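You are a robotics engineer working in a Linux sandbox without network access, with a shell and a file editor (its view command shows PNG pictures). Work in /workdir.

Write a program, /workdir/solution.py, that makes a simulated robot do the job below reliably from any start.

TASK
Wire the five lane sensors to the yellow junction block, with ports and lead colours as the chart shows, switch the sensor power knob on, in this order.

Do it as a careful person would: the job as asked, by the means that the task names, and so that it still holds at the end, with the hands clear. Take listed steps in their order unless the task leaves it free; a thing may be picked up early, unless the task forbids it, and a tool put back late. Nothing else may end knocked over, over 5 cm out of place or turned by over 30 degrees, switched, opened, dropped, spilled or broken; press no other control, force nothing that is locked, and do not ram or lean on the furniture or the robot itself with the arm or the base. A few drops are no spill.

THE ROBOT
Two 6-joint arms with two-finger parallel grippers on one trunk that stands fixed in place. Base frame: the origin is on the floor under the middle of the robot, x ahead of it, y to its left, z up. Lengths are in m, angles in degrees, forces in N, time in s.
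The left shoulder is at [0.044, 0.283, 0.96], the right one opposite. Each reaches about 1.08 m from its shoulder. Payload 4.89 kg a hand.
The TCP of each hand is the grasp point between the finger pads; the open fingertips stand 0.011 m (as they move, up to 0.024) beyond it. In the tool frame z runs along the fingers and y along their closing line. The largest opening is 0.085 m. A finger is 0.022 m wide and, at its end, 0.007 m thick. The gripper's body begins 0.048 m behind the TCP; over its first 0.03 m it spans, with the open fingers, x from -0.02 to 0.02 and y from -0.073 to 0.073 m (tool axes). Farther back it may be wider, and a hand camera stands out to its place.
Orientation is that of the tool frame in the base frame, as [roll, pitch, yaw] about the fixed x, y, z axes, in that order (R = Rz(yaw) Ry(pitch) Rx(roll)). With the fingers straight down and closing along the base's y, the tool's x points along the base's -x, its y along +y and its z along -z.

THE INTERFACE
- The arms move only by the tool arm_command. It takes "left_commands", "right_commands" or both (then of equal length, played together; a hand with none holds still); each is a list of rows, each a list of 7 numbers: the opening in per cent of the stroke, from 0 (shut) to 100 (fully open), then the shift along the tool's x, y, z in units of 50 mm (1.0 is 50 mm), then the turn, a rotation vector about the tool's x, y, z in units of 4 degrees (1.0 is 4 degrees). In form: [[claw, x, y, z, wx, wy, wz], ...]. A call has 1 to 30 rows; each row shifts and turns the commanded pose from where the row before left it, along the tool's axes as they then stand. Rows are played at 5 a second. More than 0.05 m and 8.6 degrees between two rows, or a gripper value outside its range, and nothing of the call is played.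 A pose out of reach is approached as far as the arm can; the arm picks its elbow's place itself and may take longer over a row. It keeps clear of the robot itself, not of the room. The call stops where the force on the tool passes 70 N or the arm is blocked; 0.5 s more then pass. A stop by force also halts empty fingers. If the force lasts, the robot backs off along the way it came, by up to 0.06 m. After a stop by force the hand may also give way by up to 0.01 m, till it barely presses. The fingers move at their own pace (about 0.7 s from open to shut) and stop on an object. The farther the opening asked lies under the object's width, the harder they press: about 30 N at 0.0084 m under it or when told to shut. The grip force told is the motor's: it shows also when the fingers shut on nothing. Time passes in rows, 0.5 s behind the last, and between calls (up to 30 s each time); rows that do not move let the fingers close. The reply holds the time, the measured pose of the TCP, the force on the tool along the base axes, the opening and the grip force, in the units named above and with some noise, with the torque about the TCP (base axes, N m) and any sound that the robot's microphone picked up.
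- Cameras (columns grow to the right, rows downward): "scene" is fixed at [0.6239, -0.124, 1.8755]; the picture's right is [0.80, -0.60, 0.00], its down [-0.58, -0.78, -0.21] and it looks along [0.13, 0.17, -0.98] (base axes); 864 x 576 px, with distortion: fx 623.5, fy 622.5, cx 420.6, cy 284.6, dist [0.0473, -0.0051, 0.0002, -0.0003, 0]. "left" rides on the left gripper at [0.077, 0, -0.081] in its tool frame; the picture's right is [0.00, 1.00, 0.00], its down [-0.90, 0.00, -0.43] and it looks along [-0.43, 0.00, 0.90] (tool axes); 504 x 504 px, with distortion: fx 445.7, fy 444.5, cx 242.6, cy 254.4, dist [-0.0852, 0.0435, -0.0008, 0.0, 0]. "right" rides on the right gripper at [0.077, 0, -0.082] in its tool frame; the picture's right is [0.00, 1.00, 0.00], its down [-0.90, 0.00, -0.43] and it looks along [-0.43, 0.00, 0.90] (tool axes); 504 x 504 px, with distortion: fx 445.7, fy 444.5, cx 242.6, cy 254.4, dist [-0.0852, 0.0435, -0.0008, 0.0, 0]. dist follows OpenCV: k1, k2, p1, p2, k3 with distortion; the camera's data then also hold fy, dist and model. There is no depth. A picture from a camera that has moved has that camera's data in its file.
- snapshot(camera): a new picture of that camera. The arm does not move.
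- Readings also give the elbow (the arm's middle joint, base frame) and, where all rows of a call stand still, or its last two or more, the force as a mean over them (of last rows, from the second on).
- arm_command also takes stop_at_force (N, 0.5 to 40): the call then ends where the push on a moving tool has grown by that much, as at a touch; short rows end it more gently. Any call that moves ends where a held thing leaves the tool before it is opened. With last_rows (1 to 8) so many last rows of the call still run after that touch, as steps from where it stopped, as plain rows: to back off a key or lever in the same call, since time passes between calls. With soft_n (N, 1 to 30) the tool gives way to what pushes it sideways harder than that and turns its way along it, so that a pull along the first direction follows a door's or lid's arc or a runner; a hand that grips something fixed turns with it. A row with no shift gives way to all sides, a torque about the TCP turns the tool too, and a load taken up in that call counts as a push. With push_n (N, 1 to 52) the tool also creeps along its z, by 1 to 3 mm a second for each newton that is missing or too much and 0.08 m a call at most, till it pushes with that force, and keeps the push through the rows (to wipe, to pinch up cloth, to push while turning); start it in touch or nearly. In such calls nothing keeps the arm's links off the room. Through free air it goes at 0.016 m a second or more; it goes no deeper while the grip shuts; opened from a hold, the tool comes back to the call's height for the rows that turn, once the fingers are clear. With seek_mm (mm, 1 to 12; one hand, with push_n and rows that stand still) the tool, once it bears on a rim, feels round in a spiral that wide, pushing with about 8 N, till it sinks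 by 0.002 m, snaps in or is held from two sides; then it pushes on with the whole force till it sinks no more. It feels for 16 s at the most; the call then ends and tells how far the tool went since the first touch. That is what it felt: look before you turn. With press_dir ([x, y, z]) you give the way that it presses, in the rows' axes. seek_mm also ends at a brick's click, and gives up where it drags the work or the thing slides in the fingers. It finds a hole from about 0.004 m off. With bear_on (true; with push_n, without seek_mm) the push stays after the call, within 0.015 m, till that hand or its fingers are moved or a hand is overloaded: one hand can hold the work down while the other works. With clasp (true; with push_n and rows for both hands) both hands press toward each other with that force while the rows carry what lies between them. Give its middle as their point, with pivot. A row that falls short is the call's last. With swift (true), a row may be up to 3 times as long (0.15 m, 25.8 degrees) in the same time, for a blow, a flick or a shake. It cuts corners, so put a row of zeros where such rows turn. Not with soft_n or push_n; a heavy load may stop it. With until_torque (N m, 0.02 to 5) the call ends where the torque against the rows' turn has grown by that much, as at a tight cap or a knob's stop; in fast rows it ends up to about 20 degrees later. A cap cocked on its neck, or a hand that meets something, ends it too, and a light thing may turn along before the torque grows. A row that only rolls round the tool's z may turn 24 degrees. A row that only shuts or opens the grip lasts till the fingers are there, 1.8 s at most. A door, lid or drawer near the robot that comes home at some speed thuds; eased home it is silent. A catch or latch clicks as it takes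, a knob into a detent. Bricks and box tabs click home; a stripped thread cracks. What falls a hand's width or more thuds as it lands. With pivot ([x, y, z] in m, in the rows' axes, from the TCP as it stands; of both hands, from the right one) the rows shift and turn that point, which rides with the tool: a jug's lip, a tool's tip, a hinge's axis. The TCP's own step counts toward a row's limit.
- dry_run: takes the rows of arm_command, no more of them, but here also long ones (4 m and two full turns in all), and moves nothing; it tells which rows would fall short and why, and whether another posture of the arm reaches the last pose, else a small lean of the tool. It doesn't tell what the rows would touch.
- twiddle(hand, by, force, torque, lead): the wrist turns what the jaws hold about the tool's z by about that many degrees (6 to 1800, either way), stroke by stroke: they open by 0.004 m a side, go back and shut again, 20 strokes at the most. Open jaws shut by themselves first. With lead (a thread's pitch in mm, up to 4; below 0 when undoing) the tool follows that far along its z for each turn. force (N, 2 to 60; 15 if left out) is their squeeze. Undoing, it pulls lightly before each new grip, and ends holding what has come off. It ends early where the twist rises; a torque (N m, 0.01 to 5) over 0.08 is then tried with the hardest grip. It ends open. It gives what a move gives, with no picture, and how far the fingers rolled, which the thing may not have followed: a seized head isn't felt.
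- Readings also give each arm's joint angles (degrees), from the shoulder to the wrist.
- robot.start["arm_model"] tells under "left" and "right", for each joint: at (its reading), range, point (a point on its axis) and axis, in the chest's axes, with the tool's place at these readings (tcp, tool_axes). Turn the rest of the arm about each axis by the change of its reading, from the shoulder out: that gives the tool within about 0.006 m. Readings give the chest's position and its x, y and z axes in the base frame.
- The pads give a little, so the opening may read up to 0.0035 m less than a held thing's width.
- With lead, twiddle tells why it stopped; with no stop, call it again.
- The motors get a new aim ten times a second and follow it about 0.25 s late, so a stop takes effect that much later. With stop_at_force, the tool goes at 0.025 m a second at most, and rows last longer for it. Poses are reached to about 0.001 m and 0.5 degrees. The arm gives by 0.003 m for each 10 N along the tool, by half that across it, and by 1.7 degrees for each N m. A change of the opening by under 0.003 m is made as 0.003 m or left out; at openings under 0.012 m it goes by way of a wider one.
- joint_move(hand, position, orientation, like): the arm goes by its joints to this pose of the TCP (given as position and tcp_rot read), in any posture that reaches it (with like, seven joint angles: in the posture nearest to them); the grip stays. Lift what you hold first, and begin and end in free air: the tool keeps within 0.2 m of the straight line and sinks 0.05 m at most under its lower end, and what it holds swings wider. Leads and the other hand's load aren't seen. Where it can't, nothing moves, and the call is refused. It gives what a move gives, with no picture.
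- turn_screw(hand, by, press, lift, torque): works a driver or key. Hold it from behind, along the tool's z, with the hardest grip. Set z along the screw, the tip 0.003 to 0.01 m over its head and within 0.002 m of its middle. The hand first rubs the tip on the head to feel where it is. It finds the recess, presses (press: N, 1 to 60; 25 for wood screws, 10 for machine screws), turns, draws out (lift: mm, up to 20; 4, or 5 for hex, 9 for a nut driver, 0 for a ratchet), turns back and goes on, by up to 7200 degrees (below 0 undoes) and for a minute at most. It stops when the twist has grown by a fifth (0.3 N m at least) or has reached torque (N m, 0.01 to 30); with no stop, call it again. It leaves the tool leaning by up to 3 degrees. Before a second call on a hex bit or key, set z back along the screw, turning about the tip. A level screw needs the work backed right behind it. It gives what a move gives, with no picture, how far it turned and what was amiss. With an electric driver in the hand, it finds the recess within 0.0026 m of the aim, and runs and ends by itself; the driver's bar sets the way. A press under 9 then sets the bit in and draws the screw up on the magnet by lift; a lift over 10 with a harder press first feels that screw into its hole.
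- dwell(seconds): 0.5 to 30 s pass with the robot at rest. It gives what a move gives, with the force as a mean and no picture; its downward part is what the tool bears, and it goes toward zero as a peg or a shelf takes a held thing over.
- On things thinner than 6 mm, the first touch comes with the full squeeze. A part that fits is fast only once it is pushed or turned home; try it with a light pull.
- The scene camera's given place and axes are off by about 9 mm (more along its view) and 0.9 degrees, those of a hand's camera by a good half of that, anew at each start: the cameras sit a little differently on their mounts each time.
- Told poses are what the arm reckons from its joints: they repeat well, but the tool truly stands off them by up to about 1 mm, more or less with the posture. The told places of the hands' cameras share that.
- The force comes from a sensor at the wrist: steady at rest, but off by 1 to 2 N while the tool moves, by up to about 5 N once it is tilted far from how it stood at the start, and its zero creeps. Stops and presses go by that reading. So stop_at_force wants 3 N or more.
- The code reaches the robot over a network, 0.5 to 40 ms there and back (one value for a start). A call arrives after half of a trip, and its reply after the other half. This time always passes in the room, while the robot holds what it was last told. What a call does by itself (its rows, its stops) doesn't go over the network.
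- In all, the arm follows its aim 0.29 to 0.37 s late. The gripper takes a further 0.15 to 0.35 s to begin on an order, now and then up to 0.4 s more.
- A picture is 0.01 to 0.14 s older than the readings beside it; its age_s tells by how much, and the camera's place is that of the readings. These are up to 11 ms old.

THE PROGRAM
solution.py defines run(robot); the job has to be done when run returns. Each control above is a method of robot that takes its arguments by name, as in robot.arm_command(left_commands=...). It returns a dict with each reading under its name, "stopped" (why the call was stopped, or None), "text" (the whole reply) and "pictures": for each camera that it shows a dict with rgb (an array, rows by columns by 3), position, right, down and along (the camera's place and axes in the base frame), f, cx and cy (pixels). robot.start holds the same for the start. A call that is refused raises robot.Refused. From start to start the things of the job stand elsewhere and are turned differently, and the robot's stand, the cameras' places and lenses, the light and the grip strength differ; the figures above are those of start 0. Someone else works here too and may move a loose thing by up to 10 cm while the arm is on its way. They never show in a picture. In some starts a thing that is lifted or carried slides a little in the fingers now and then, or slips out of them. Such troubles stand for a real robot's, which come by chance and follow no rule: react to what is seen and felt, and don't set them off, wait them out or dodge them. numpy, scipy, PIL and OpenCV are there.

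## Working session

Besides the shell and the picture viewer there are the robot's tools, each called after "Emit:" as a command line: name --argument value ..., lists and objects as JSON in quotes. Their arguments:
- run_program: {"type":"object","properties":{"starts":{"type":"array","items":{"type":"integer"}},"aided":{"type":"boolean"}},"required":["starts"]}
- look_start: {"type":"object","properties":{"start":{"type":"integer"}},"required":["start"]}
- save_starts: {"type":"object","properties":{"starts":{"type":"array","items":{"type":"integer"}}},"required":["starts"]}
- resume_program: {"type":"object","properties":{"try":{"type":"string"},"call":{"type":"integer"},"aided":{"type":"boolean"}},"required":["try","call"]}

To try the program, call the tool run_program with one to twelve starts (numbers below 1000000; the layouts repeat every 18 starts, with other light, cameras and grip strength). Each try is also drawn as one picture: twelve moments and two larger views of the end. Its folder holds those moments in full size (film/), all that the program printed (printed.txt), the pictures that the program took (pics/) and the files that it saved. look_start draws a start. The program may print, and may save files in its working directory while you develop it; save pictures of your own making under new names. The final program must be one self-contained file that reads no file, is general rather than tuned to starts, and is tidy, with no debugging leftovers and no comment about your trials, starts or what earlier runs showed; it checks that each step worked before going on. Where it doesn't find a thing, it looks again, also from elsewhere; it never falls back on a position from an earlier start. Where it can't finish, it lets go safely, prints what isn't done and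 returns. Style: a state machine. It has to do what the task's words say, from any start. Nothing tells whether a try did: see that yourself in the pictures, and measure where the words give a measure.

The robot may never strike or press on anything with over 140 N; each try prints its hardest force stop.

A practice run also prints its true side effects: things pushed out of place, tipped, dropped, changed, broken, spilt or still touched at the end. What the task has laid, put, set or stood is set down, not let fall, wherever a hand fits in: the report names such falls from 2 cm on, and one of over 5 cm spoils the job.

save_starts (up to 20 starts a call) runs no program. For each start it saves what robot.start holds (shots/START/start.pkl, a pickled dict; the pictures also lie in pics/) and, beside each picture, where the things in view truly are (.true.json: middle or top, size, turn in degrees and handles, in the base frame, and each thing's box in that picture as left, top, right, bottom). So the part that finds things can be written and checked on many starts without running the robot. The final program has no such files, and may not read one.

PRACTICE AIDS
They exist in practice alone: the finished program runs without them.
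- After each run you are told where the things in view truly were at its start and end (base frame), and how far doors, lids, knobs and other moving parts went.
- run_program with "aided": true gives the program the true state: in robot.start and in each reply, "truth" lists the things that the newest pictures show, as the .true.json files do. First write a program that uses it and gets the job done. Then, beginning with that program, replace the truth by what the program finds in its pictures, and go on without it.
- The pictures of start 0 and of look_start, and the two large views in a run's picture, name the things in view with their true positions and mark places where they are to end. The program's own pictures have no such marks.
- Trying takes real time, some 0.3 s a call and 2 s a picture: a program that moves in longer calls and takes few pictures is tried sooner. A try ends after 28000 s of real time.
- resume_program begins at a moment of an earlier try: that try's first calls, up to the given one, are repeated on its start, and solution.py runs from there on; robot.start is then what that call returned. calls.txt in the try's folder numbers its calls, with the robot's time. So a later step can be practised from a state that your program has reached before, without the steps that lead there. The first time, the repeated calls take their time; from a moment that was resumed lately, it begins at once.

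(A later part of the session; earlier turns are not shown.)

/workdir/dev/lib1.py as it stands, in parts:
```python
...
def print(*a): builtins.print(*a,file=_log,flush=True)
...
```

View /workdir/dev/v.png

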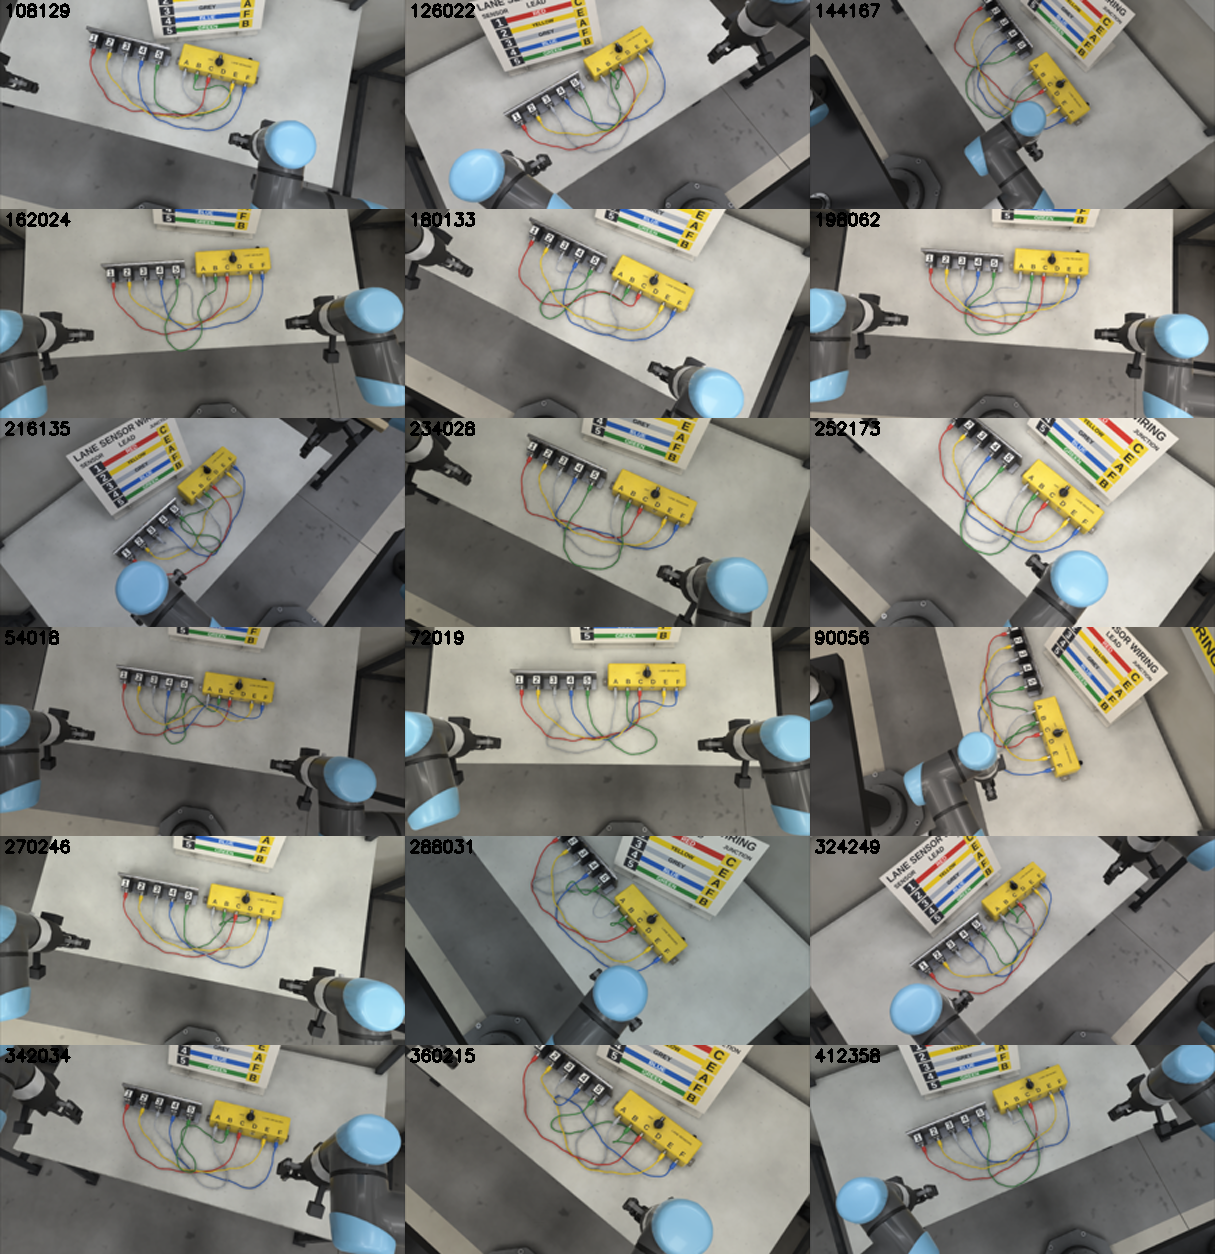

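```bash
cd /workdir; cp solution.py dev/final_ce83.py; cp -r dev/src dev/src_run037; cat > solution.py <<'EOF'
def run(robot):
    print(robot.start.get("stopped"), "| gap", robot.start.get("right_finger_gap"), "| pos", robot.start.get("right_position"), "| heard", robot.start.get("heard"))
EOF
```

```text
(no output)
```

Emit:
resume_program --try "035_start108129" --call 221

```text
start 108129: the program ran to its end; ended at 482 s after 0 calls; force stops 0; side effects: yellow lead b is still touched; picture: runs/038_start108129/film.png
truly, at the start (base frame, m): yellow lead middle [0.712, 0.154, 0.745]; yellow plug middle [0.708, 0.495, 0.747], turned 177.0 degrees; yellow plug middle [0.718, -0.186, 0.748], turned 1.0 degrees; red lead middle [0.641, -0.04, 0.744]; red plug middle [0.672, 0.313, 0.747], turned 175.0 degrees; red plug middle [0.612, -0.393, 0.747], turned -4.0 degrees; blue lead middle [0.67, -0.038, 0.743]; blue plug middle [0.602, 0.297, 0.747], turned 28.0 degrees; blue plug middle [0.739, -0.374, 0.747], turned 17.0 degrees; green lead middle [0.699, -0.037, 0.744]; green plug middle [0.755, 0.312, 0.747], turned 168.0 degrees; green plug middle [0.654, -0.384, 0.747], turned -179.0 degrees; grey lead middle [0.84, 0.005, 0.743]; grey plug middle [0.827, 0.348, 0.747], turned 176.0 degrees; grey plug middle [0.855, -0.337, 0.747], turned 179.0 degrees; sensor power knob middle [0.918, -0.125, 0.829], turned to 0.0 degrees (shut 0.0, open 90.0)
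truly, at the end (base frame, m): yellow lead middle [0.683, 0.116, 0.749]; yellow plug middle [0.853, 0.3, 0.78], turned 88.0 degrees; yellow plug middle [0.755, -0.178, 0.747], turned 30.0 degrees; red lead middle [0.712, 0.131, 0.754]; red plug middle [0.853, 0.365, 0.78], turned -79.0 degrees; red plug middle [0.853, -0.101, 0.78], turned -90.0 degrees; blue lead middle [0.703, -0.065, 0.75]; blue plug middle [0.853, 0.17, 0.78], turned -66.0 degrees; green lead middle [0.748, -0.05, 0.756]; green plug middle [0.853, 0.105, 0.78], turned 81.0 degrees; green plug middle [0.853, -0.053, 0.78], turned -92.0 degrees; grey lead middle [0.726, 0.053, 0.755]; grey plug middle [0.853, 0.235, 0.78], turned 77.0 degrees; grey plug middle [0.853, -0.005, 0.78], turned -92.0 degrees; sensor power knob middle [0.918, -0.125, 0.829], turned to 0.0 degrees (shut 0.0, open 90.0); wiring chart middle [1.113, -0.022, 0.903], turned -70.0 degrees
truly, parts that move: sensor power knob turns from 0 (shut) to 90 (open) degrees: 0 at the start, 0 to 0 on the way, 0 at the end
None | gap 0.0218 | pos [0.7469, -0.1834, 0.78] | heard None
```

```bash
cd /workdir; cp dev/final_ce83.py solution.py; md5sum solution.py; python -c "import solution; print(solution.run)"
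```

```text
ce83d1d7c7d40392507c7f06d8888cd8  solution.py
<function run at 0x7ff238a8ce00>
```

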